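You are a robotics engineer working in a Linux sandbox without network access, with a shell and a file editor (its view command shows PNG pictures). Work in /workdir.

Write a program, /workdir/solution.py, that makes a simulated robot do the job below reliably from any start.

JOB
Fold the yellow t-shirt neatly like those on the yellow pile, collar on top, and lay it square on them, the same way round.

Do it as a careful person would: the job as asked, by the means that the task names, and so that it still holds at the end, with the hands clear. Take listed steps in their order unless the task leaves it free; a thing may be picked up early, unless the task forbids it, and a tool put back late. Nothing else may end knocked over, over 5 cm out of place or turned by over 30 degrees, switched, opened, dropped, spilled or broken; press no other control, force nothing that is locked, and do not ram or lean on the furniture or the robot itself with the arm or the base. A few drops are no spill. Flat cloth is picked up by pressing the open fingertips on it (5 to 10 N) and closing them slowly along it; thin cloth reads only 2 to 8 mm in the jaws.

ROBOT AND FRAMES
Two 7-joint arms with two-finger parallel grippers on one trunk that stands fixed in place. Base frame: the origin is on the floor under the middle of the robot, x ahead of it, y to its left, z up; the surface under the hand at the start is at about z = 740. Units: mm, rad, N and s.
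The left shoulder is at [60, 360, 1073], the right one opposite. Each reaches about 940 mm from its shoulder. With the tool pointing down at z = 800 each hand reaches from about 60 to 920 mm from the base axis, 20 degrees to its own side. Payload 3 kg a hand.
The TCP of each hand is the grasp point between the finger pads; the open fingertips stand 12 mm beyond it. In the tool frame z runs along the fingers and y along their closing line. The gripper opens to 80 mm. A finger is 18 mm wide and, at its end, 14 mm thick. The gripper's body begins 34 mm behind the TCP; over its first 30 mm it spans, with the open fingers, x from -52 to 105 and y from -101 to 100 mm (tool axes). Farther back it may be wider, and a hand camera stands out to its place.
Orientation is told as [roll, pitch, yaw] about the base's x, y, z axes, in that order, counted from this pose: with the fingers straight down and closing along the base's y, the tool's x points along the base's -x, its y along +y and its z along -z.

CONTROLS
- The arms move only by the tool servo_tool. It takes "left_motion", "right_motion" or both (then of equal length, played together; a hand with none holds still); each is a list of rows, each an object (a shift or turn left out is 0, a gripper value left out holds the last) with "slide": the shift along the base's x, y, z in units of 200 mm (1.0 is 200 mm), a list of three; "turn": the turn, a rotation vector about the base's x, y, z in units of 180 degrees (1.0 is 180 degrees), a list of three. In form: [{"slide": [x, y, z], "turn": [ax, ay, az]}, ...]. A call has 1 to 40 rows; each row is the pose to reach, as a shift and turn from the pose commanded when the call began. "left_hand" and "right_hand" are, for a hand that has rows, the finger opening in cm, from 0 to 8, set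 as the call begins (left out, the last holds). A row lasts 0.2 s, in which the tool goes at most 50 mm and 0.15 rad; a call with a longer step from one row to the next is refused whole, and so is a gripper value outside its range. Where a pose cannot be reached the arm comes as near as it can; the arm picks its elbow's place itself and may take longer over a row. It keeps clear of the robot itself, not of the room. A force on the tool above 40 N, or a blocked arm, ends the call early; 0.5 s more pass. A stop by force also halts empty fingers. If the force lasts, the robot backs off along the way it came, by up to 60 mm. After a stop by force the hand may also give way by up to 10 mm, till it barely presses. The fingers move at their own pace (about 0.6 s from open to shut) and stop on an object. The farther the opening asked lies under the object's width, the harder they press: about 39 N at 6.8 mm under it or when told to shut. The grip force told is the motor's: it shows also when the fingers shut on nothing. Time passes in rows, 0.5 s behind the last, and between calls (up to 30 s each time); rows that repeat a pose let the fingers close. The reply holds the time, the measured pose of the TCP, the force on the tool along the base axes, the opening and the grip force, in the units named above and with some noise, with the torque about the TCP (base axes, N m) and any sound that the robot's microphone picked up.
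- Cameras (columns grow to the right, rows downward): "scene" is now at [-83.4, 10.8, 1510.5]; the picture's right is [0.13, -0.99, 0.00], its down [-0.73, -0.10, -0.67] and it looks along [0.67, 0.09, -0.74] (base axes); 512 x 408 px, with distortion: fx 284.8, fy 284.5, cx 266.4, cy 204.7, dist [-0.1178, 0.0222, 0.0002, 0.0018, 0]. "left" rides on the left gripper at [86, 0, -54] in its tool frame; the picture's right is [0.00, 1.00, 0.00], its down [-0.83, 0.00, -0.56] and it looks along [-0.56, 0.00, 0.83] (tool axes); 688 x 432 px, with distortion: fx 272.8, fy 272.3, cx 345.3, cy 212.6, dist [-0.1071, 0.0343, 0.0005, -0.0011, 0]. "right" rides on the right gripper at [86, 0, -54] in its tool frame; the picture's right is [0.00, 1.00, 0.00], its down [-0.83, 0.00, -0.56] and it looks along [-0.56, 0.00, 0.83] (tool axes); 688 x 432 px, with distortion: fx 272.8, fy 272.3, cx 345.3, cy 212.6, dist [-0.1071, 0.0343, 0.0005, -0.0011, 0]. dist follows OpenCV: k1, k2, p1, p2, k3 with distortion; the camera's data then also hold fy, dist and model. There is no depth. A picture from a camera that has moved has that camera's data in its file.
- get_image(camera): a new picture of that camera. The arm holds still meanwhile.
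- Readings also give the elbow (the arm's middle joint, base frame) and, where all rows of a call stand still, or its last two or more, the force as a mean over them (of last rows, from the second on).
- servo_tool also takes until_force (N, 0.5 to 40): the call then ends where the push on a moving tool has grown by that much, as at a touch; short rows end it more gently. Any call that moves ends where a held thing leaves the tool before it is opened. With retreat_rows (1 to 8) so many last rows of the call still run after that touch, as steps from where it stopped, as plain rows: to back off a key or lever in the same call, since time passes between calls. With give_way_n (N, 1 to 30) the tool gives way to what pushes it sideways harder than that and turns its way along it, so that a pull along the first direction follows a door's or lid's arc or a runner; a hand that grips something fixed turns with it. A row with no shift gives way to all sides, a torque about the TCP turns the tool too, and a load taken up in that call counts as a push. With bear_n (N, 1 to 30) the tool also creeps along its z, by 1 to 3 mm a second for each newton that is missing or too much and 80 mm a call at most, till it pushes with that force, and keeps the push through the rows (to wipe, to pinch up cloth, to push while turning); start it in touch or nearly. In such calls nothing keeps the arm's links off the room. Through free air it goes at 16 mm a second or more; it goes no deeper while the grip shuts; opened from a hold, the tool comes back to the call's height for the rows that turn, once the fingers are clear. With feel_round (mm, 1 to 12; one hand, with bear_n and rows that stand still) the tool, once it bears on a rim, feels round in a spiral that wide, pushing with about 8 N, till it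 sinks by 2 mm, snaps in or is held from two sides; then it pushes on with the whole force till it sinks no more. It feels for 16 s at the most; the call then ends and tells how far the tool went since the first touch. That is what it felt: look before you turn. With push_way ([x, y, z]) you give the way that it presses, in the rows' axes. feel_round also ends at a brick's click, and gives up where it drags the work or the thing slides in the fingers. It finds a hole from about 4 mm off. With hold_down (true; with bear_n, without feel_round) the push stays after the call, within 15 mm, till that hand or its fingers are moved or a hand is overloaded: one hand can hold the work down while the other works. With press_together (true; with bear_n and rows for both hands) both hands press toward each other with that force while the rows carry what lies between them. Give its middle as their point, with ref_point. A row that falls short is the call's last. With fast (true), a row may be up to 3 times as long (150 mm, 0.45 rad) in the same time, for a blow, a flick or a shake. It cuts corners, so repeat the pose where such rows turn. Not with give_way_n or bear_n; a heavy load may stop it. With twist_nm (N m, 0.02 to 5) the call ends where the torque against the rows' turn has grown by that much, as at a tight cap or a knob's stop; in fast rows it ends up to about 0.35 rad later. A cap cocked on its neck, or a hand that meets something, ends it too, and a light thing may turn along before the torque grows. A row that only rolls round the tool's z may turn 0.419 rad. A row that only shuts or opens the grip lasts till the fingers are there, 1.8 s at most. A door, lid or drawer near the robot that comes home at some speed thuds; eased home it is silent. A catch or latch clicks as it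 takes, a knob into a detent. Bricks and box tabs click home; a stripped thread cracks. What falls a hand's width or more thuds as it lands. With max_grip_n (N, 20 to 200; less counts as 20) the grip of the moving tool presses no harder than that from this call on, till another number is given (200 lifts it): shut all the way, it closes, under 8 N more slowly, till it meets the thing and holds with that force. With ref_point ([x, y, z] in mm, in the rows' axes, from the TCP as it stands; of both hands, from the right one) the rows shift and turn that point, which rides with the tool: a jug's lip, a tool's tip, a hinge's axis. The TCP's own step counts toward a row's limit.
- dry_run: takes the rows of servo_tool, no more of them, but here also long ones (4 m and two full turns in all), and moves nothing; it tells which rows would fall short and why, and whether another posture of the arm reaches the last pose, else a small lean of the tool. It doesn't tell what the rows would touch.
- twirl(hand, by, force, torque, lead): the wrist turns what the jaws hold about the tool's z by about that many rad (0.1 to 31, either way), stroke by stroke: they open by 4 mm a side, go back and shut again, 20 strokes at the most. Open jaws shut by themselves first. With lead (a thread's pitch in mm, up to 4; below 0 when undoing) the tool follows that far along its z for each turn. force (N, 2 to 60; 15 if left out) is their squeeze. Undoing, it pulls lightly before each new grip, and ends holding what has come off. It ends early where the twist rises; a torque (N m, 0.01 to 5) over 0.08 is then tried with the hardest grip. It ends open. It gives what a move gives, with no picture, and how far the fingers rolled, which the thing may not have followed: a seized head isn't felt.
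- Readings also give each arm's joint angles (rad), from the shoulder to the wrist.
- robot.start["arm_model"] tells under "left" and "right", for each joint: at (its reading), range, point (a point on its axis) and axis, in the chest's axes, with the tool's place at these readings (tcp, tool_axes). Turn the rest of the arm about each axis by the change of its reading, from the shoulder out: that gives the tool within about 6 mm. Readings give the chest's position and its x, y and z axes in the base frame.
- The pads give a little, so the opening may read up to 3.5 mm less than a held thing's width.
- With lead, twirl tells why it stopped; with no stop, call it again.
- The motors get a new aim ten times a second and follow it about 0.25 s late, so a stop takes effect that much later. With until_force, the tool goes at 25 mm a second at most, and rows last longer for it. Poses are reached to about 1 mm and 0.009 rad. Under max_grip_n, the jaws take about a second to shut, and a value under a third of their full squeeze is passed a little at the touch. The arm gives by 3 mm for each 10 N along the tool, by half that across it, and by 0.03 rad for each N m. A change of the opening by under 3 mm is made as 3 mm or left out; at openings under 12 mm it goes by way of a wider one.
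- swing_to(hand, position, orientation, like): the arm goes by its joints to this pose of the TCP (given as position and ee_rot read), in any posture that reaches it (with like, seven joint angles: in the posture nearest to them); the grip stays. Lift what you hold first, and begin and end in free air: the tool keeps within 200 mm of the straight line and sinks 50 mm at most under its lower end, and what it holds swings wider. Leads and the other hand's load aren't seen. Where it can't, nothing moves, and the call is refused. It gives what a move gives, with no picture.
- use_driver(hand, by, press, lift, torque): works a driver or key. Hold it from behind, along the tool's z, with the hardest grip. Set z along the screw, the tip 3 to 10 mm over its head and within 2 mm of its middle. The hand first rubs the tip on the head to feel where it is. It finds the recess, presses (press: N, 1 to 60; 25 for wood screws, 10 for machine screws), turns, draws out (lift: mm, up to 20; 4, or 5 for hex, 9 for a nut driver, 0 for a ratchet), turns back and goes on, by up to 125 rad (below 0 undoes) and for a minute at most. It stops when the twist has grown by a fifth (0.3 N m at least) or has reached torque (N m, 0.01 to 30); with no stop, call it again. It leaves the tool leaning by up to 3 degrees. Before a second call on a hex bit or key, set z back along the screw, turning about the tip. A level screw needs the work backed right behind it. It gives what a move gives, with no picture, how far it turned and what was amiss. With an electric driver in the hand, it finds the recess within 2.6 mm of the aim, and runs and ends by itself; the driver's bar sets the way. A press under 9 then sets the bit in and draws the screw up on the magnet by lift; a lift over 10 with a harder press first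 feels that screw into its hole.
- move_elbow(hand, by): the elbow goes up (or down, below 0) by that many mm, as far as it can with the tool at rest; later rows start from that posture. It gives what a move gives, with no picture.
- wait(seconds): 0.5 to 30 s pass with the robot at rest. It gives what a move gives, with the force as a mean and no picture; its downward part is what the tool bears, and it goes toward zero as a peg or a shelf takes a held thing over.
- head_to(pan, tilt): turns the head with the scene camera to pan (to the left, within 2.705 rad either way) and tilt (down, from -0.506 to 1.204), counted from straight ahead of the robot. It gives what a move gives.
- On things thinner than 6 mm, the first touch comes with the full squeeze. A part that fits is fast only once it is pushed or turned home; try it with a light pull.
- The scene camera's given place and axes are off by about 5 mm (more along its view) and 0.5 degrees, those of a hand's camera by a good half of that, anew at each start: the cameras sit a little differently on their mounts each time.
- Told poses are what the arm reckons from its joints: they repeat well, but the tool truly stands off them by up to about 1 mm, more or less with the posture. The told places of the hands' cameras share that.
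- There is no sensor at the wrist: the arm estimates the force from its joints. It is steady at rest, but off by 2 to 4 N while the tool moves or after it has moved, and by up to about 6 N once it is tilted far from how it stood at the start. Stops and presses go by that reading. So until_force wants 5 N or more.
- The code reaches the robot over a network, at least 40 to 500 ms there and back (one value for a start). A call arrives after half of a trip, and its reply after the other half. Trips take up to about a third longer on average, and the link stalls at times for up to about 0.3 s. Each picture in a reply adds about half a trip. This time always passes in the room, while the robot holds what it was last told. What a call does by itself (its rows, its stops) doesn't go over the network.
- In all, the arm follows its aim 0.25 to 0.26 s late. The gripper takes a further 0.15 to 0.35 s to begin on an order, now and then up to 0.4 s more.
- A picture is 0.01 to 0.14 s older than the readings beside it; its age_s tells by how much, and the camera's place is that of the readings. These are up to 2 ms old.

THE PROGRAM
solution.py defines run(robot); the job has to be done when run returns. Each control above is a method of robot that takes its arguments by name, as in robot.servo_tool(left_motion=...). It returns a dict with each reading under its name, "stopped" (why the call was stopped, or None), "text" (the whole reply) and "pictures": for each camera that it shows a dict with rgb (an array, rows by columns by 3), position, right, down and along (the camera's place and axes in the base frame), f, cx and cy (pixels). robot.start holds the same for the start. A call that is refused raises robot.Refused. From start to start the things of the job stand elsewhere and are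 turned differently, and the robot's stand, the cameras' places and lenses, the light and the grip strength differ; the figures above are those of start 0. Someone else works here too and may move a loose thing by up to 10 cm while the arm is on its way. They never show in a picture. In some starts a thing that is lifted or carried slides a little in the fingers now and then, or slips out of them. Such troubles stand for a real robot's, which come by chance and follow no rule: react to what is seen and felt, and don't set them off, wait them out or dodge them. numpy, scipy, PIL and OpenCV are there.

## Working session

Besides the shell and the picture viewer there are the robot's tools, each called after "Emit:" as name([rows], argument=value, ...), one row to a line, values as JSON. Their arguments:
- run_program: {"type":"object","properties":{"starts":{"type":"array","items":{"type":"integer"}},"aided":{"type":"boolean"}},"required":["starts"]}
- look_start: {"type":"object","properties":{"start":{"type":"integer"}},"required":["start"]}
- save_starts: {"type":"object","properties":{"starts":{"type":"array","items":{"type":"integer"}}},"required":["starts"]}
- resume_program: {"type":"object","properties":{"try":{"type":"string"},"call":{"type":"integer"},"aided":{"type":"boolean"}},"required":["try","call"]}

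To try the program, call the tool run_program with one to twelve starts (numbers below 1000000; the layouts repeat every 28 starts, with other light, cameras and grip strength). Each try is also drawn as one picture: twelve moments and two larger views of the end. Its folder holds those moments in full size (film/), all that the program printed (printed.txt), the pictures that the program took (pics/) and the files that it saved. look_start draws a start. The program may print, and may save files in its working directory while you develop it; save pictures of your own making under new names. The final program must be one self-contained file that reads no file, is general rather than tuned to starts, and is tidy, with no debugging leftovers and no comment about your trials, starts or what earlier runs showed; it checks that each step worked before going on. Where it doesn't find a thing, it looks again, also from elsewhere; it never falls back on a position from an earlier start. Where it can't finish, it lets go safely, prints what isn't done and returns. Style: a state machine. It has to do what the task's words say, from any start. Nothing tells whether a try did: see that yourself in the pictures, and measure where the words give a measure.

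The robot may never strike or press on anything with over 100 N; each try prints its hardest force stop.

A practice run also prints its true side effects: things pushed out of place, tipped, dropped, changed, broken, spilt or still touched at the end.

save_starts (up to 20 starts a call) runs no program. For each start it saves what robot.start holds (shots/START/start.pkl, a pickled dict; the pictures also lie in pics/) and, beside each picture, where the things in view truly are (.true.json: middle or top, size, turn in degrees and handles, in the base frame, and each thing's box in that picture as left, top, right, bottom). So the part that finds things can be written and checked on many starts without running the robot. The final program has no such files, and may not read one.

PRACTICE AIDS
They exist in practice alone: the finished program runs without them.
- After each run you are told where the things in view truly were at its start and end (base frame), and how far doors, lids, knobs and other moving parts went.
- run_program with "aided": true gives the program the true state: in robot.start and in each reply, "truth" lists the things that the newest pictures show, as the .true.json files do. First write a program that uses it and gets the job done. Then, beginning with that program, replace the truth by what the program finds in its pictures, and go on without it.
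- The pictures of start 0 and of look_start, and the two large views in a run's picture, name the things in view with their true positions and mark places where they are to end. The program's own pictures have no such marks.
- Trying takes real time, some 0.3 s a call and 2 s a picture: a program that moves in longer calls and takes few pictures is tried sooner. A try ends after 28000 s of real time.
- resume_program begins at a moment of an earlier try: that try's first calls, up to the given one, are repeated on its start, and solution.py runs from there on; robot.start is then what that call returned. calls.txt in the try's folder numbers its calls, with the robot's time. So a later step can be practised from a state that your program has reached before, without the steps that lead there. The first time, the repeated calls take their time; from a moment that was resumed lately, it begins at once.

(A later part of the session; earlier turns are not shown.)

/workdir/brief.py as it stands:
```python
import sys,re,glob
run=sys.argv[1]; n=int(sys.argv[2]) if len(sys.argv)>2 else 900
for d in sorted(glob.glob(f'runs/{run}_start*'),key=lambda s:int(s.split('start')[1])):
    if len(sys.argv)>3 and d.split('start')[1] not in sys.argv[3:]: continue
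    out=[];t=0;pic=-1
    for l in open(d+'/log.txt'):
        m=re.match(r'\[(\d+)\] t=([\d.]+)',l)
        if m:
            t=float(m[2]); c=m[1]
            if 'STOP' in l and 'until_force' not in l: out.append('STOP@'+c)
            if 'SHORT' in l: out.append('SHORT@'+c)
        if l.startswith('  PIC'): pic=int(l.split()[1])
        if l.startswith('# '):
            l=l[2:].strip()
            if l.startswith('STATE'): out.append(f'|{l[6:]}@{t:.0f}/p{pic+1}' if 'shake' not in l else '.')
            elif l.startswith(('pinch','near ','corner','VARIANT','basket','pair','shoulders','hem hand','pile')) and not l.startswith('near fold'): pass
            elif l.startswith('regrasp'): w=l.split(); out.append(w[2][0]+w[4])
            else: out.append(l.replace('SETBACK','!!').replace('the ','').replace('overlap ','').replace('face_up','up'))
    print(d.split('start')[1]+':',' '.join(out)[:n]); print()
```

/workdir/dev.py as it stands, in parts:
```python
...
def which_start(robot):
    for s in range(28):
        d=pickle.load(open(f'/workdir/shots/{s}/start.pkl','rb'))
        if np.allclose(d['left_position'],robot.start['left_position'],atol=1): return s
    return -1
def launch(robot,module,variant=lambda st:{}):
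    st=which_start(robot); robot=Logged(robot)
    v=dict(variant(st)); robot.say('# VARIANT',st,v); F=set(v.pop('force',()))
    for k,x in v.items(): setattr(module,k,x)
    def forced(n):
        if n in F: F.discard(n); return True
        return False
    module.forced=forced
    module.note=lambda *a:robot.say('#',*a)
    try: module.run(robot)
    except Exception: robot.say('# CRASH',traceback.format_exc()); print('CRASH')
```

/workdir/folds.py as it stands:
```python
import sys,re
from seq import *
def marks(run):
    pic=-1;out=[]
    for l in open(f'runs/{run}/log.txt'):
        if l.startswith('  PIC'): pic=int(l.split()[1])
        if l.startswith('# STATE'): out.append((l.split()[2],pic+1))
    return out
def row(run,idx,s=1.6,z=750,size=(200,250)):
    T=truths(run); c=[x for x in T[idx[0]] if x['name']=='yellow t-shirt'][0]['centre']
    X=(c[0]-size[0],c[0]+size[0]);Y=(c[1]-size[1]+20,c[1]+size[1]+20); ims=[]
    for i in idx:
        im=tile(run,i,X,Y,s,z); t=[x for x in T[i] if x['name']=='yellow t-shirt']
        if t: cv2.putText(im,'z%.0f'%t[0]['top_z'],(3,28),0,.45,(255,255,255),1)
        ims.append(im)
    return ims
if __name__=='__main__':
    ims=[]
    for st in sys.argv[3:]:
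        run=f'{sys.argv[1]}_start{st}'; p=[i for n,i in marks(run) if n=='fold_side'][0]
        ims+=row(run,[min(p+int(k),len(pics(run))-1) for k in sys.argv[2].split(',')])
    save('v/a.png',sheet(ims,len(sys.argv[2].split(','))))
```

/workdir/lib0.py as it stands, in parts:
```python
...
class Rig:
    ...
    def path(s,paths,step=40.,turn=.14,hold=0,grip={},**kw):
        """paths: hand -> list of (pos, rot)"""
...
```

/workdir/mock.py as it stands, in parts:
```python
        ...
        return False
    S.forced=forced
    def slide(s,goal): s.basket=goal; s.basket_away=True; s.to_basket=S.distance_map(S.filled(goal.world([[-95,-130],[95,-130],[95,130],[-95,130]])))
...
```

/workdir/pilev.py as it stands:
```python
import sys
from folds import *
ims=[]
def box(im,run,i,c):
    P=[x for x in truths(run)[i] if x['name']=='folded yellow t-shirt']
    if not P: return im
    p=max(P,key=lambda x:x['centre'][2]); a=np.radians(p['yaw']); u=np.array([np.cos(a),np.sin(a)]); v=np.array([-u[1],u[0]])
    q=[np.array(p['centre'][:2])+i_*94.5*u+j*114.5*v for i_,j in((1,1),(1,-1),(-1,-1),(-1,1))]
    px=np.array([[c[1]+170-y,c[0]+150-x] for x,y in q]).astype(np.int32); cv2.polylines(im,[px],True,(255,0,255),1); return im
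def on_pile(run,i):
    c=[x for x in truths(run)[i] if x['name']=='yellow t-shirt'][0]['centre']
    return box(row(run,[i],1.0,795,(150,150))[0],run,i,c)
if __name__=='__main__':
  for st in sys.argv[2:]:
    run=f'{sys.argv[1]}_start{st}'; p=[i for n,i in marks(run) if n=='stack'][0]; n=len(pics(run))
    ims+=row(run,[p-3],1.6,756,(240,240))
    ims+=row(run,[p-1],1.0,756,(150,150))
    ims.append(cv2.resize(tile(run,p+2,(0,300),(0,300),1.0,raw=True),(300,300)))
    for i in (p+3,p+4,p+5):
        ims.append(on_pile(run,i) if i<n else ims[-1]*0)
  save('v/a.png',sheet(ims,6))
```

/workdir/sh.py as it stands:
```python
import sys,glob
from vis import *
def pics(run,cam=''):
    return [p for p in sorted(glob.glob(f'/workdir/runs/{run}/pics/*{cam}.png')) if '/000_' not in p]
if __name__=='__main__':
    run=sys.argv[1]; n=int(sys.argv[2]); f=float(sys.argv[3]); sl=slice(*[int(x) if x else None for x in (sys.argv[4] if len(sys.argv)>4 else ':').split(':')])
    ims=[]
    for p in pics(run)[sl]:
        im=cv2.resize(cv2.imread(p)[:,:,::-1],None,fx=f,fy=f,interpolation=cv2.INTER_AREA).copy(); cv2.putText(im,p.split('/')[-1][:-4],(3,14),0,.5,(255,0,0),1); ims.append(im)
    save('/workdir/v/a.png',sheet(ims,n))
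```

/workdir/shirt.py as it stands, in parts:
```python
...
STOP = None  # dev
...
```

```bash
cd /workdir; python - <<'E'
s=open('dev.py').read()
s=s.replace("    for s in range(28):\n","    import os\n    for s in map(int,os.listdir('/workdir/shots')):\n")
s=s.replace("F=set(v.pop('force',()))","F=list(v.pop('force',()))").replace("F.discard(n)","F.remove(n)")
open('dev.py','w').write(s)
E
cat > solution.py <<'E'
import sys
sys.path.insert(0,'/workdir')
import shirt,dev
F={148:['strip'],161:['pile','pile'],155:['put']}
def run(robot):
    dev.launch(robot,shirt,lambda st:dict(STOP=680,force=F.get(st,[])))
E
sed -i 's/^    S.forced=forced/    S.forced=forced; S.TIME_LIMIT=800/' mock.py
(timeout 500 python mock.py 16 70 0 strip > /tmp/m1.txt 2>&1 &  timeout 500 python mock.py 14 -100 1 put > /tmp/m2.txt 2>&1 & timeout 500 python mock.py 21 10 1 > /tmp/m3.txt 2>&1 & wait); tail -n 25 /tmp/m?.txt | cut -c1-200
```

```text
==> /tmp/m1.txt <==
===== ['16', '70', '0', 'strip']
# holds [(877, True), (416, False)] line 90
# holds [(877, True), (416, False)] line 90
# holds [(877, True), (416, False)] line 90
# holds [(877, True), (416, False)] line 90
# holds [(877, True), (416, False)] line 90
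# holds [(877, True), (416, False)] line 90
# holds [(877, True), (416, False)] line 90
# holds [(877, True), (416, False)] line 90
# holds [(877, True), (416, False)] line 90
Not done: the shirt does not lie folded on the pile.
time 806.9999999999991

==> /tmp/m2.txt <==
===== ['14', '-100', '1', 'put']
# holds [(528, False), (21, True)] line 90
# holds [(537, True), (30, False)] line 170
# holds [(19, True), (9, False)] line 90
# holds [(38, False)] line 170
# pinch right [ 866. -192.] cost 104 yaw 45 pitch -18 end 45
Not neat: it lies too far along the pile.
Not done: the shirt lies on the pile, but it lies too far along the pile.
time 366.8999999999999

==> /tmp/m3.txt <==
===== ['21', '10', '1']
# holds [(13, False)] line 90
# holds [(38, False)] line 170
# pinch right [ 869. -198.] cost 104 yaw 45 pitch -18 end 45
Not neat: it is creased, it lies too far along the pile.
# holds [(13, True)] line 90
# holds [(22, False)] line 170
# holds [(19, True), (10, False)] line 90
# holds [(38, False)] line 170
# pinch right [ 868. -196.] cost 104 yaw 45 pitch -18 end 45
Not neat: it is creased, it lies too far along the pile.
Not done: the shirt lies on the pile, but it is creased and it lies too far along the pile.
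time 612.6999999999996
```

Emit:
run_program(starts=[140,143,146,148,150,151,154,155,160,161,163,166], aided=true)

```text
start 140: the program ran to its end; ended at 423 s after 156 calls; force stops 0; side effects: none; picture: runs/017_start140/film.png
truly, at the start (base frame, mm): yellow t-shirt middle [713.0, 156.0, 778.0], its own corners (two of the hem, then the upper outer ends) [[699.0, 122.0, 746.0], [691.0, 181.0, 746.0], [659.0, 232.0, 746.0], [766.0, 128.0, 746.0]], the middle of its top edge [710.0, 201.0, 792.0], 19% lying open; felt basket middle [704.0, 164.0, 770.0], turned -72.0 degrees
truly, at the end (base frame, mm): yellow t-shirt middle [733.0, -589.0, 795.0], its own corners (two of the hem, then the upper outer ends) [[805.0, -566.0, 784.0], [812.0, -635.0, 783.0], [803.0, -604.0, 790.0], [750.0, -515.0, 783.0]], the middle of its top edge [840.0, -529.0, 792.0], 27% lying open; felt basket middle [703.0, 165.0, 770.0], turned -72.0 degrees; folded yellow t-shirt middle [748.0, -584.0, 771.0], turned -63.0 degrees; folded yellow t-shirt middle [750.0, -595.0, 750.0], turned -66.0 degrees
Done: the shirt lies folded and square on the pile, collar on top.

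start 143: the program ran to its end; ended at 392 s after 169 calls; force stops 0; side effects: none; picture: runs/017_start143/film.png
truly, at the start (base frame, mm): yellow t-shirt middle [664.0, 98.0, 778.0], its own corners (two of the hem, then the upper outer ends) [[645.0, 67.0, 746.0], [646.0, 126.0, 746.0], [622.0, 182.0, 746.0], [711.0, 62.0, 746.0]], the middle of its top edge [667.0, 143.0, 792.0], 19% lying open; felt basket middle [656.0, 108.0, 770.0], turned -81.0 degrees
truly, at the end (base frame, mm): yellow t-shirt middle [754.0, -581.0, 795.0], its own corners (two of the hem, then the upper outer ends) [[807.0, -615.0, 789.0], [828.0, -599.0, 785.0], [784.0, -633.0, 795.0], [808.0, -538.0, 791.0]], the middle of its top edge [856.0, -634.0, 783.0], 27% lying open; felt basket middle [655.0, 117.0, 770.0], turned -81.0 degrees; folded yellow t-shirt middle [764.0, -592.0, 771.0], turned -114.0 degrees; folded yellow t-shirt middle [758.0, -594.0, 750.0], turned -116.0 degrees
Done: the shirt lies folded and square on the pile, collar on top.

start 146: the program ran to its end; ended at 378 s after 165 calls; force stops 0; side effects: none; picture: runs/017_start146/film.png
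truly, at the start (base frame, mm): yellow t-shirt middle [657.0, 184.0, 778.0], its own corners (two of the hem, then the upper outer ends) [[630.0, 158.0, 746.0], [647.0, 215.0, 746.0], [639.0, 275.0, 746.0], [693.0, 136.0, 746.0]], the middle of its top edge [672.0, 226.0, 792.0], 18% lying open; felt basket middle [652.0, 195.0, 770.0], turned -97.0 degrees
truly, at the end (base frame, mm): yellow t-shirt middle [620.0, -478.0, 795.0], its own corners (two of the hem, then the upper outer ends) [[661.0, -438.0, 790.0], [704.0, -447.0, 792.0], [697.0, -519.0, 785.0], [671.0, -434.0, 795.0]], the middle of its top edge [715.0, -466.0, 783.0], 25% lying open; felt basket middle [651.0, 198.0, 770.0], turned -96.0 degrees; folded yellow t-shirt middle [636.0, -467.0, 771.0], turned -77.0 degrees; folded yellow t-shirt middle [638.0, -469.0, 750.0], turned -79.0 degrees
Done: the shirt lies folded and square on the pile, collar on top.

start 148: the program ran to its end; ended at 685 s after 306 calls; force stops 0; side effects: none; picture: runs/017_start148/film.png
truly, at the start (base frame, mm): yellow t-shirt middle [556.0, 245.0, 778.0], its own corners (two of the hem, then the upper outer ends) [[523.0, 230.0, 746.0], [557.0, 278.0, 746.0], [569.0, 337.0, 746.0], [575.0, 188.0, 746.0]], the middle of its top edge [584.0, 279.0, 792.0], 19% lying open; felt basket middle [555.0, 257.0, 770.0], turned -116.0 degrees
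truly, at the end (base frame, mm): yellow t-shirt middle [607.0, -575.0, 795.0], its own corners (two of the hem, then the upper outer ends) [[683.0, -589.0, 788.0], [685.0, -542.0, 795.0], [656.0, -604.0, 803.0], [642.0, -515.0, 796.0]], the middle of its top edge [716.0, -545.0, 783.0], 26% lying open; felt basket middle [556.0, 261.0, 770.0], turned -116.0 degrees; folded yellow t-shirt middle [624.0, -561.0, 771.0], turned -72.0 degrees; folded yellow t-shirt middle [626.0, -566.0, 750.0], turned -74.0 degrees
Not neat: the side folds are off.
Setback in find_corner: the cloth slipped out of the right hand.
Done: the shirt lies folded and square on the pile, collar on top.

start 150: the program ran to its end; ended at 638 s after 276 calls; force stops 0; side effects: none; picture: runs/017_start150/film.png
truly, at the start (base frame, mm): yellow t-shirt middle [558.0, 246.0, 778.0], its own corners (two of the hem, then the upper outer ends) [[525.0, 231.0, 746.0], [559.0, 279.0, 746.0], [571.0, 339.0, 746.0], [578.0, 189.0, 746.0]], the middle of its top edge [586.0, 281.0, 792.0], 19% lying open; felt basket middle [557.0, 258.0, 770.0], turned -115.0 degrees
truly, at the end (base frame, mm): yellow t-shirt middle [667.0, -563.0, 795.0], its own corners (two of the hem, then the upper outer ends) [[718.0, -572.0, 787.0], [708.0, -526.0, 784.0], [753.0, -554.0, 792.0], [704.0, -508.0, 790.0]], the middle of its top edge [782.0, -520.0, 783.0], 28% lying open; felt basket middle [558.0, 260.0, 770.0], turned -115.0 degrees; folded yellow t-shirt middle [676.0, -551.0, 771.0], turned -70.0 degrees; folded yellow t-shirt middle [678.0, -557.0, 750.0], turned -72.0 degrees
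Setback in find_corner: the shirt does not lie as a triangle.
Setback in shake_out: the cloth has caught on a finger of the left hand.
Setback in find_corner: the cloth has caught on a finger of the left hand.
Done: the shirt lies folded and square on the pile, collar on top.

start 151: the program ran to its end; ended at 434 s after 168 calls; force stops 0; side effects: none; picture: runs/017_start151/film.png
truly, at the start (base frame, mm): yellow t-shirt middle [700.0, 119.0, 778.0], its own corners (two of the hem, then the upper outer ends) [[667.0, 102.0, 746.0], [699.0, 152.0, 746.0], [708.0, 212.0, 746.0], [722.0, 63.0, 746.0]], the middle of its top edge [726.0, 155.0, 792.0], 19% lying open
truly, at the end (base frame, mm): yellow t-shirt middle [669.0, -624.0, 795.0], its own corners (two of the hem, then the upper outer ends) [[718.0, -629.0, 788.0], [713.0, -582.0, 786.0], [732.0, -667.0, 783.0], [721.0, -562.0, 783.0]], the middle of its top edge [794.0, -589.0, 783.0], 27% lying open; felt basket middle [704.0, 138.0, 770.0], turned -113.0 degrees; folded yellow t-shirt middle [684.0, -614.0, 771.0], turned -72.0 degrees; folded yellow t-shirt middle [687.0, -618.0, 750.0], turned -75.0 degrees
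Done: the shirt lies folded and square on the pile, collar on top.

start 154: the program ran to its end; ended at 684 s after 321 calls; force stops 0; side effects: none; picture: runs/017_start154/film.png
truly, at the start (base frame, mm): yellow t-shirt middle [689.0, 99.0, 778.0], its own corners (two of the hem, then the upper outer ends) [[659.0, 78.0, 746.0], [683.0, 132.0, 746.0], [683.0, 192.0, 746.0], [719.0, 48.0, 746.0]], the middle of its top edge [709.0, 139.0, 792.0], 19% lying open; felt basket middle [685.0, 111.0, 770.0], turned -104.0 degrees
truly, at the end (base frame, mm): yellow t-shirt middle [773.0, -658.0, 801.0], its own corners (two of the hem, then the upper outer ends) [[808.0, -698.0, 795.0], [837.0, -681.0, 787.0], [834.0, -778.0, 756.0], [835.0, -652.0, 800.0]], the middle of its top edge [862.0, -706.0, 783.0], 26% lying open; folded yellow t-shirt middle [772.0, -655.0, 771.0], turned -117.0 degrees; folded yellow t-shirt middle [766.0, -657.0, 750.0], turned -119.0 degrees
Setback in put_down: the cloth slipped out of the right hand.
Setback in find_corner: the cloth slipped out of the right hand.
Not done: the shirt does not lie folded on the pile.
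Not done: the basket is not back in its place.

start 155: the program ran to its end; ended at 688 s after 353 calls; force stops 0; side effects: none; picture: runs/017_start155/film.png
truly, at the start (base frame, mm): yellow t-shirt middle [664.0, 236.0, 778.0], its own corners (two of the hem, then the upper outer ends) [[642.0, 206.0, 746.0], [649.0, 265.0, 746.0], [631.0, 323.0, 746.0], [708.0, 194.0, 746.0]], the middle of its top edge [672.0, 279.0, 792.0], 19% lying open; felt basket middle [657.0, 246.0, 770.0], turned -87.0 degrees
truly, at the end (base frame, mm): yellow t-shirt middle [550.0, -181.0, 761.0], its own corners (two of the hem, then the upper outer ends) [[568.0, -165.0, 748.0], [690.0, -173.0, 742.0], [525.0, -95.0, 741.0], [411.0, -332.0, 743.0]], the middle of its top edge [504.0, -248.0, 742.0], 30% lying open
Not neat: the first fold is off.
Not done: the shirt does not lie folded on the pile.
Not done: the basket is not back in its place.

start 160: the program ran to its end; ended at 375 s after 160 calls; force stops 0; side effects: none; picture: runs/017_start160/film.png
truly, at the start (base frame, mm): yellow t-shirt middle [585.0, 163.0, 778.0], its own corners (two of the hem, then the upper outer ends) [[551.0, 148.0, 746.0], [586.0, 196.0, 746.0], [598.0, 255.0, 746.0], [603.0, 106.0, 746.0]], the middle of its top edge [613.0, 197.0, 792.0], 18% lying open; felt basket middle [583.0, 175.0, 770.0], turned -116.0 degrees
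truly, at the end (base frame, mm): yellow t-shirt middle [645.0, -666.0, 794.0], its own corners (two of the hem, then the upper outer ends) [[709.0, -667.0, 790.0], [718.0, -641.0, 789.0], [729.0, -707.0, 783.0], [696.0, -605.0, 792.0]], the middle of its top edge [758.0, -642.0, 783.0], 27% lying open; felt basket middle [587.0, 183.0, 770.0], turned -116.0 degrees; folded yellow t-shirt middle [656.0, -658.0, 771.0], turned -76.0 degrees; folded yellow t-shirt middle [658.0, -660.0, 750.0], turned -79.0 degrees
Done: the shirt lies folded and square on the pile, collar on top.

start 161: the program ran to its end; ended at 685 s after 305 calls; force stops 0; side effects: none; picture: runs/017_start161/film.png
truly, at the start (base frame, mm): yellow t-shirt middle [643.0, 171.0, 778.0], its own corners (two of the hem, then the upper outer ends) [[627.0, 138.0, 746.0], [623.0, 198.0, 746.0], [595.0, 251.0, 746.0], [694.0, 139.0, 746.0]], the middle of its top edge [643.0, 216.0, 792.0], 19% lying open; felt basket middle [635.0, 180.0, 770.0], turned -76.0 degrees
truly, at the end (base frame, mm): yellow t-shirt middle [588.0, -168.0, 754.0], its own corners (two of the hem, then the upper outer ends) [[606.0, -243.0, 759.0], [554.0, -269.0, 747.0], [624.0, -227.0, 752.0], [517.0, -210.0, 757.0]], the middle of its top edge [580.0, -277.0, 742.0], 27% lying open; folded yellow t-shirt middle [766.0, -636.0, 771.0], turned -99.0 degrees; folded yellow t-shirt middle [763.0, -650.0, 750.0], turned -102.0 degrees
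Not neat: forced.
Setback in check_side: a move was stopped: stopped in row 8 (left hand): the arm was blocked (forearm on something outside); the commanded pose is now the measured one.
Not done: the shirt does not lie folded on the pile.
Not done: the basket is not back in its place.

start 163: the program ran to its end; ended at 695 s after 305 calls; force stops 0; side effects: none; picture: runs/017_start163/film.png
truly, at the start (base frame, mm): yellow t-shirt middle [559.0, 126.0, 778.0], its own corners (two of the hem, then the upper outer ends) [[529.0, 104.0, 746.0], [554.0, 158.0, 746.0], [555.0, 219.0, 746.0], [588.0, 73.0, 746.0]], the middle of its top edge [581.0, 165.0, 792.0], 18% lying open; felt basket middle [556.0, 137.0, 770.0], turned -105.0 degrees
truly, at the end (base frame, mm): yellow t-shirt middle [566.0, -83.0, 748.0], its own corners (two of the hem, then the upper outer ends) [[623.0, 125.0, 754.0], [570.0, 133.0, 762.0], [603.0, -198.0, 749.0], [529.0, -185.0, 760.0]], the middle of its top edge [541.0, -272.0, 742.0], 45% lying open
Not neat: it lies askew.
Setback in find_corner: the cloth slipped out of the left hand.
Not done: the shirt does not lie folded on the pile.
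Not done: the basket is not back in its place.

start 166: the program ran to its end; ended at 690 s after 310 calls; force stops 0; side effects: none; picture: runs/017_start166/film.png
truly, at the start (base frame, mm): yellow t-shirt middle [687.0, 131.0, 778.0], its own corners (two of the hem, then the upper outer ends) [[678.0, 95.0, 746.0], [662.0, 152.0, 746.0], [623.0, 199.0, 746.0], [743.0, 110.0, 746.0]], the middle of its top edge [678.0, 174.0, 792.0], 19% lying open; felt basket middle [677.0, 138.0, 770.0], turned -65.0 degrees
truly, at the end (base frame, mm): yellow t-shirt middle [552.0, -618.0, 799.0], its own corners (two of the hem, then the upper outer ends) [[595.0, -666.0, 793.0], [627.0, -666.0, 792.0], [587.0, -670.0, 802.0], [619.0, -561.0, 783.0]], the middle of its top edge [671.0, -640.0, 787.0], 26% lying open; folded yellow t-shirt middle [571.0, -613.0, 771.0], turned -95.0 degrees; folded yellow t-shirt middle [569.0, -626.0, 750.0], turned -97.0 degrees
Not neat: it overhangs the pile, its collar is off the middle.
Not done: the shirt does not lie folded on the pile.
Not done: the basket is not back in its place.
```

```bash
cd /workdir; python brief.py 017 3800 140 143 146 151 160 | sed -E 's/ hem \[[^]]*\] \[[^]]*\] cuff \[[^]]*\] \[[^]]*\]//g'; cat res.py; ls runs/017_start140 runs/017_start140/film
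```

```text
140: |survey@0/p0 |pick_up@6/p3 heap shift [-1. -5.] . r336 . |make_room@42/p7 . l428 . r464 |find_corner@92/p15 span 246 -> 339 |inspect@134/p18 inspect 1167 up 1 Spread(577,-292 a78.6 ov0.74 top28 area 100) |take_shoulders@138/p19 holds [(26, False), (40, True)] line 90 span 290 -> 352 |inspect@166/p20 inspect 1300 up 0 Spread(828,-29 a-172.2 ov0.89 top56 area 119) |take_hem@172/p21 holds [(29, False)] line 170 span 270 -> 319 |inspect@207/p22 inspect 1553 up 0 Spread(704,70 a-100.8 ov0.96 top4 area 136) |fold_side@213/p23 side 1 [[142.0, 5.0], [186.0, 330.0]] [65. 91.] lean left 14 lean right 32 |check_side@234/p23 edges [143, 145, 197, 175, 69, 82, 92, 95] error [2. 1.] FLAWS [] |fold_side@248/p24 side -1 [[-133.0, 14.0], [-173.0, 353.0]] [85. 90.] lean left 35 lean right 35 |check_side@266/p24 edges [71, 88, 94, 98, 63, 69, 75, 77] error [8. 6.] strip Block(682,-130 a-97.3 160x429 out8 fill0.96) FLAWS [] |fold_in_half@290/p25 SHORT@111 lean right 35 |check_packet@314/p25 packet Block(669,-228 a-98.4 166x219 out4 fill0.97) FLAWS [] |stack@331/p26 |check_pile@365/p29 result Block(744,-580 a30.3 169x228 out4 fill0.94) over 15 across 1 along 29 size 1.02 turn 5 crease 32 result Block(739,-580 a30.8 173x232 out2 fill0.94) over 11 across -3 along 24 size 1.00 turn 4 crease 0 FLAWS [] |return_basket@405/p31

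143: |survey@0/p0 |pick_up@6/p3 heap shift [-1. -4.] . r203 . |make_room@36/p7 . . l427 . r445 |find_corner@88/p18 span 238 -> 340 |inspect@127/p21 inspect 1107 up 1 Spread(493,-259 a69.9 ov0.71 top30 area 98) |take_shoulders@130/p22 holds [(13, False), (77, True)] line 90 span 289 -> 366 |inspect@157/p23 inspect 1270 up 0 Spread(764,-39 a-178.8 ov0.85 top68 area 116) |take_hem@162/p24 holds [(29, False)] line 170 span 243 -> 297 |inspect@189/p25 inspect 1552 up 0 Spread(657,123 a-99.1 ov0.98 top13 area 127) |fold_side@195/p26 side 1 [[132.0, 9.0], [159.0, 332.0]] [65. 91.] lean left 32 lean right 32 |check_side@211/p26 edges [145, 146, 195, 144, 62, 79, 92, 89] error [-2.  1.] FLAWS [] |fold_side@225/p27 side -1 [[-132.0, 12.0], [-178.0, 338.0]] [66. 90.] lean left 35 lean right 35 |check_side@239/p27 edges [68, 83, 92, 96, 53, 71, 80, 79] error [3. 3.] strip Block(630,-79 a-99.0 158x420 out10 fill0.95) FLAWS [] |fold_in_half@262/p28 lean right 35 |check_packet@289/p28 packet Block(614,-169 a-98.9 168x217 out3 fill0.95) FLAWS [] |stack@306/p29 |check_pile@338/p32 result Block(759,-586 a-23.7 177x227 out2 fill0.93) over 13 across 2 along 24 size 1.02 turn 4 crease 0 result Block(759,-586 a-23.8 177x229 out2 fill0.93) over 12 across 3 along 22 size 1.00 turn 2 crease 0 FLAWS [] |return_basket@377/p34

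146: |survey@0/p0 |pick_up@5/p3 heap shift [-1. -5.] . r269 . |make_room@32/p7 . l404 . r383 . l416 |find_corner@81/p18 span 262 -> 338 |inspect@123/p21 inspect 1480 up 1 Spread(488,-253 a69.3 ov0.87 top10 area 123) |take_shoulders@126/p22 holds [(10, False), (78, True)] line 90 span 284 -> 336 |inspect@152/p23 inspect 1439 up 0 Spread(762,-45 a-174.9 ov0.92 top43 area 130) |take_hem@155/p24 holds [(16, False)] line 170 span 255 -> 313 |inspect@183/p25 inspect 1541 up 0 Spread(575,152 a-99.0 ov0.97 top15 area 128) |fold_side@188/p26 side 1 [[133.0, 27.0], [183.0, 327.0]] [65. 91.] lean left 32 lean right 32 |check_side@202/p26 edges [149, 152, 195, 159, 74, 87, 97, 96] error [8. 6.] FLAWS [] |fold_side@216/p27 side -1 [[-137.0, 9.0], [-175.0, 346.0]] [61. 88.] lean left 35 lean right 23 |check_side@233/p27 edges [59, 77, 86, 91, 62, 77, 85, 85] error [-6. -3.] strip Block(538,-45 a-99.5 156x418 out12 fill0.95) FLAWS [] |fold_in_half@258/p28 lean right 35 |check_packet@278/p28 packet Block(521,-132 a-99.5 168x209 out4 fill0.94) FLAWS [] |stack@293/p29 |check_pile@326/p32 result Block(623,-473 a14.5 178x216 out2 fill0.94) over 4 across 12 along 11 size 0.97 turn 5 crease 0 result Block(620,-474 a12.5 179x220 out3 fill0.94) over 11 across 12 along 6 size 0.96 turn 2 crease 0 FLAWS [] |return_basket@364/p34

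151: |survey@0/p0 |pick_up@6/p3 heap shift [-3. -5.] . r243 . |make_room@40/p7 . l393 . r404 . l425 |find_corner@110/p18 span 252 -> 338 |inspect@149/p21 inspect 1410 up 1 Spread(499,-257 a69.7 ov0.84 top12 area 116) |take_shoulders@153/p22 holds [(13, False), (74, True)] line 90 span 287 -> 343 |inspect@181/p23 inspect 1375 up 0 Spread(775,-38 a-177.9 ov0.90 top53 area 123) |take_hem@186/p24 holds [(35, False)] line 170 span 260 -> 317 |inspect@220/p25 inspect 1555 up 0 Spread(639,128 a-97.7 ov0.97 top8 area 133) |fold_side@228/p26 side 1 [[140.0, 7.0], [173.0, 333.0]] [65. 91.] lean left 32 lean right 32 |check_side@246/p26 edges [148, 152, 198, 164, 64, 82, 94, 98] error [-2.  3.] FLAWS [] |fold_side@260/p27 side -1 [[-134.0, 8.0], [-171.0, 346.0]] [66. 89.] lean left 35 lean right 35 |check_side@274/p27 edges [63, 77, 88, 92, 50, 70, 82, 86] error [-1. -2.] strip Block(616,-71 a-97.4 152x422 out13 fill0.96) FLAWS [] |fold_in_half@300/p28 lean right 35 |check_packet@321/p28 packet Block(602,-166 a-97.7 164x218 out5 fill0.96) FLAWS [] |stack@338/p29 |check_pile@372/p32 result Block(676,-615 a18.0 166x230 out3 fill0.95) over 11 across 13 along 21 size 1.02 turn 2 crease 0 result Block(676,-616 a16.8 170x232 out3 fill0.95) over 11 across 13 along 20 size 0.99 turn 0 crease 0 FLAWS [] |return_basket@418/p34

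160: |survey@0/p0 |pick_up@6/p3 heap shift [-3. -5.] . r233 . |make_room@35/p7 . l415 . r433 |find_corner@74/p15 span 248 -> 339 |inspect@115/p18 inspect 1070 up 1 Spread(491,-252 a70.9 ov0.76 top83 area 104) |take_shoulders@120/p19 holds [(10, False), (11, True)] line 90 span 292 -> 369 |inspect@148/p20 inspect 1224 up 0 Spread(755,-40 a-173.2 ov0.87 top63 area 119) |take_hem@152/p21 holds [(13, False)] line 170 span 266 -> 312 |inspect@182/p22 inspect 1543 up 0 Spread(595,131 a-96.1 ov0.95 top4 area 138) |fold_side@189/p23 side 1 [[146.0, -4.0], [186.0, 338.0]] [65. 91.] lean left 32 lean right 32 |check_side@203/p23 edges [148, 144, 184, 166, 69, 83, 95, 100] error [1. 5.] FLAWS [] |fold_side@217/p24 side -1 [[-128.0, 13.0], [-167.0, 353.0]] [65. 89.] lean left 35 lean right 35 |check_side@230/p24 edges [73, 86, 94, 99, 55, 73, 83, 87] error [7. 4.] strip Block(582,-72 a-95.4 163x427 out13 fill0.96) FLAWS [] |fold_in_half@255/p25 lean right 35 |check_packet@273/p25 packet Block(570,-168 a-94.9 173x218 out5 fill0.95) FLAWS [] |stack@290/p26 |check_pile@322/p29 result Block(656,-663 a11.9 171x227 out5 fill0.96) over 13 across 2 along 22 size 1.00 turn 2 crease 0 result Block(653,-665 a10.4 177x228 out5 fill0.94) over 14 across 2 along 19 size 0.96 turn 1 crease 0 FLAWS [] |return_basket@360/p31

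import sys
from pilev import *
ims=[]
for a in sys.argv[1:]:
    r,st=a.split(':'); run=f'{r}_start{st}'; pic=-1; idx=[]
    for l in open(f'runs/{run}/log.txt'):
        if l.startswith('  PIC'): pic=int(l.split()[1])
        if l.startswith('# result'): idx.append(pic)
    if idx: ims.append(on_pile(run,idx[-1]))
save('v/a.png',sheet(ims,5))
runs/017_start140:
calls.txt
film
film.png
log.txt
pics
printed.txt
solution.py

runs/017_start140/film:
00_0s.png
01_24s.png
02_49s.png
03_66s.png
04_85s.png
05_107s.png
06_146s.png
07_177s.png
08_220s.png
09_280s.png
10_353s.png
11_423s.png
```

```bash
cd /workdir; python res.py 017:140 017:143 017:146 017:148 017:150 017:151 017:160 017:161 017:163 017:166; cat pilev.py | head -40; python brief.py 017 6800 148 150 154 | sed -E 's/ hem \[[^]]*\] \[[^]]*\] cuff \[[^]]*\] \[[^]]*\]//g; s/lean (left|right) [0-9]+ //g; s/FLAWS \[\] //g'
```

```text
import sys
from folds import *
ims=[]
def box(im,run,i,c):
    P=[x for x in truths(run)[i] if x['name']=='folded yellow t-shirt']
    if not P: return im
    p=max(P,key=lambda x:x['centre'][2]); a=np.radians(p['yaw']); u=np.array([np.cos(a),np.sin(a)]); v=np.array([-u[1],u[0]])
    q=[np.array(p['centre'][:2])+i_*94.5*u+j*114.5*v for i_,j in((1,1),(1,-1),(-1,-1),(-1,1))]
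    px=np.array([[c[1]+170-y,c[0]+150-x] for x,y in q]).astype(np.int32); cv2.polylines(im,[px],True,(255,0,255),1); return im
def on_pile(run,i):
    c=[x for x in truths(run)[i] if x['name']=='yellow t-shirt'][0]['centre']
    return box(row(run,[i],1.0,795,(150,150))[0],run,i,c)
if __name__=='__main__':
  for st in sys.argv[2:]:
    run=f'{sys.argv[1]}_start{st}'; p=[i for n,i in marks(run) if n=='stack'][0]; n=len(pics(run))
    ims+=row(run,[p-3],1.6,756,(240,240))
    ims+=row(run,[p-1],1.0,756,(150,150))
    ims.append(cv2.resize(tile(run,p+2,(0,300),(0,300),1.0,raw=True),(300,300)))
    for i in (p+3,p+4,p+5):
        ims.append(on_pile(run,i) if i<n else ims[-1]*0)
  save('v/a.png',sheet(ims,6))
148: |survey@0/p0 |pick_up@5/p3 heap shift [-0. -6.] . r212 . |make_room@32/p7 . l445 . r468 |find_corner@69/p15 span 265 -> 340 |inspect@106/p18 inspect 1318 up 1 Spread(492,-262 a70.6 ov0.82 top30 area 113) |take_shoulders@110/p19 holds [(13, False), (63, True)] line 90 span 289 -> 350 |inspect@136/p20 inspect 1282 up 0 Spread(754,-49 a-175.4 ov0.88 top58 area 120) |take_hem@139/p21 holds [(10, False)] line 170 span 263 -> 313 |inspect@170/p22 inspect 1530 up 0 Spread(586,147 a-95.8 ov0.94 top11 area 128) |fold_side@177/p23 side 1 [[146.0, 4.0], [186.0, 332.0]] [65. 91.] |check_side@190/p23 edges [140, 144, 158, 128, 70, 92, 101, 103] error [ 9. 12.] |fold_side@205/p24 side -1 [[-128.0, 38.0], [-138.0, 342.0]] [61. 85.] |check_side@224/p24 edges [56, 76, 111, 82, 62, 82, 91, 93] error [-16.  17.] strip Block(576,-59 a-89.5 162x409 out30 fill0.97) FLAWS ['side folds are off'] |start_over@246/p25 . l439 . r428 . l331 . r412 |find_corner@322/p37 !! cloth slipped out of right hand |recover@348/p39 . r418 . l426 |find_corner@381/p45 span 260 -> 338 |inspect@417/p48 inspect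 1455 up 0 Spread(496,150 a-71.7 ov0.90 top38 area 123) |take_shoulders@420/p49 holds [(68, True), (88, False)] line 90 span 269 -> 353 |inspect@458/p50 inspect 1595 up 0 Spread(762,-50 a-178.7 ov0.95 top17 area 137) |take_hem@461/p51 holds [(10, False)] line 170 span 263 -> 311 |inspect@488/p52 inspect 1579 up 0 Spread(591,140 a-99.2 ov0.97 top3 area 134) |fold_side@497/p53 side 1 [[146.0, 4.0], [177.0, 341.0]] [65. 91.] |check_side@511/p53 edges [147, 146, 198, 158, 69, 88, 100, 106] error [ 2. 10.] |fold_side@526/p54 side -1 [[-130.0, 19.0], [-177.0, 333.0]] [64. 86.] |check_side@544/p54 edges [60, 75, 86, 88, 57, 78, 90, 96] error [-4. -4.] strip Block(561,-58 a-98.6 156x421 out14 fill0.97) |fold_in_half@564/p55 |check_packet@583/p55 packet Block(543,-150 a-99.8 169x215 out5 fill0.96) |stack@604/p56 |check_pile@633/p59 result Block(606,-566 a21.5 171x222 out0 fill0.95) over 7 across 6 along 6 size 0.97 turn 3 crease 0 result Block(607,-568 a20.0 177x226 out-0 fill0.94) over 8 across 8 along 4 size 0.96 turn 3 crease 0 |return_basket@671/p61

150: |survey@0/p0 |pick_up@6/p3 heap shift [-1. -6.] . r272 . |make_room@41/p7 . l424 . r388 . l420 |find_corner@103/p18 !! shirt does not lie as a triangle |recover@117/p20 . l425 . r397 . !! cloth has caught on a finger of left hand |recover@162/p28 . l409 . r390 . l410 |find_corner@218/p37 !! cloth has caught on a finger of left hand |recover@233/p39 . l449 . r432 |find_corner@269/p45 span 235 -> 312 |inspect@310/p48 inspect 1451 up 0 Spread(398,-49 a-4.4 ov0.92 top30 area 120) |take_shoulders@314/p49 holds [(6, True)] line 90 holds [(13, False)] line 170 span 280 -> 345 |inspect@345/p50 inspect 1575 up 0 Spread(523,-233 a80.7 ov0.97 top11 area 135) |take_shoulders@354/p51 holds [(16, True), (50, False)] line 90 span 270 -> 336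 |inspect@391/p52 inspect 1574 up 0 Spread(766,-44 a-177.9 ov0.96 top11 area 134) |take_hem@395/p53 holds [(13, False)] line 170 span 272 -> 323 |inspect@428/p54 inspect 1578 up 0 Spread(591,134 a-100.5 ov0.97 top2 area 135) |fold_side@435/p55 side 1 [[144.0, 1.0], [186.0, 343.0]] [65. 91.] |check_side@451/p55 edges [144, 145, 180, 152, 65, 81, 94, 100] error [-0.  3.] |fold_side@467/p56 side -1 [[-131.0, 9.0], [-174.0, 342.0]] [65. 90.] |check_side@485/p56 edges [71, 89, 103, 111, 54, 73, 85, 91] error [ 4. 13.] strip Block(567,-64 a-98.4 166x423 out18 fill0.96) |fold_in_half@506/p57 |check_packet@527/p57 packet Block(549,-156 a-96.9 182x219 out8 fill0.95) |stack@544/p58 |check_pile@578/p61 result Block(669,-556 a21.3 175x230 out9 fill0.96) over 12 across 2 along 21 size 1.01 turn 4 crease 0 result Block(673,-558 a19.3 180x236 out6 fill0.95) over 18 across 2 along 21 size 0.98 turn 4 crease 0 |return_basket@623/p63

154: |survey@0/p0 |pick_up@6/p3 heap shift [-3. -4.] . r204 . |make_room@37/p7 . l396 . r366 . l376 |find_corner@96/p18 span 225 -> 337 |inspect@133/p21 inspect 881 up 0 Spread(455,-298 a81.2 ov0.50 top38 area 62) |pick_corner@136/p22 . r468 . . . . . |put_down@238/p40 STOP@134 !! cloth slipped out of right hand |recover@243/p40 |search@249/p40 |inspect@256/p42 inspect 749 up 0 Spread(285,-125 a19.8 ov0.39 top24 area 52) |pick_corner@258/p43 . l441 . . . r438 |find_corner@331/p55 STOP@186 !! cloth slipped out of right hand |recover@335/p55 . r434 . l455 . r448 |find_corner@390/p64 span 191 -> 242 |inspect@431/p67 inspect 1189 up 1 Spread(752,-160 a149.5 ov0.88 top52 area 112) |take_shoulders@435/p68 holds [(6, True)] line 90 holds [(19, False)] line 170 span 284 -> 354 |inspect@462/p69 inspect 1253 up 0 Spread(595,-203 a89.3 ov0.86 top60 area 121) |take_shoulders@469/p70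 holds [(22, True), (36, False)] line 90 span 270 -> 335 |inspect@505/p71 inspect 1297 up 0 Spread(758,-24 a-175.2 ov0.87 top61 area 121) |take_hem@509/p72 holds [(38, False)] line 170 span 279 -> 317 |inspect@539/p73 inspect 1550 up 0 Spread(655,110 a-96.2 ov0.96 top2 area 135) |fold_side@546/p74 side 1 [[145.0, 7.0], [178.0, 336.0]] [65. 91.] |check_side@564/p74 edges [149, 147, 192, 161, 72, 84, 91, 95] error [7. 1.] |fold_side@580/p75 side -1 [[-135.0, 8.0], [-157.0, 353.0]] [62. 91.] |check_side@593/p75 edges [73, 91, 102, 109, 56, 72, 78, 82] error [ 8. 14.] strip Block(641,-91 a-94.9 167x427 out12 fill0.96) |fold_in_half@615/p76 |check_packet@633/p76 packet Block(630,-187 a-94.7 176x219 out5 fill0.95) |stack@648/p77 |check_pile@684/p80
```

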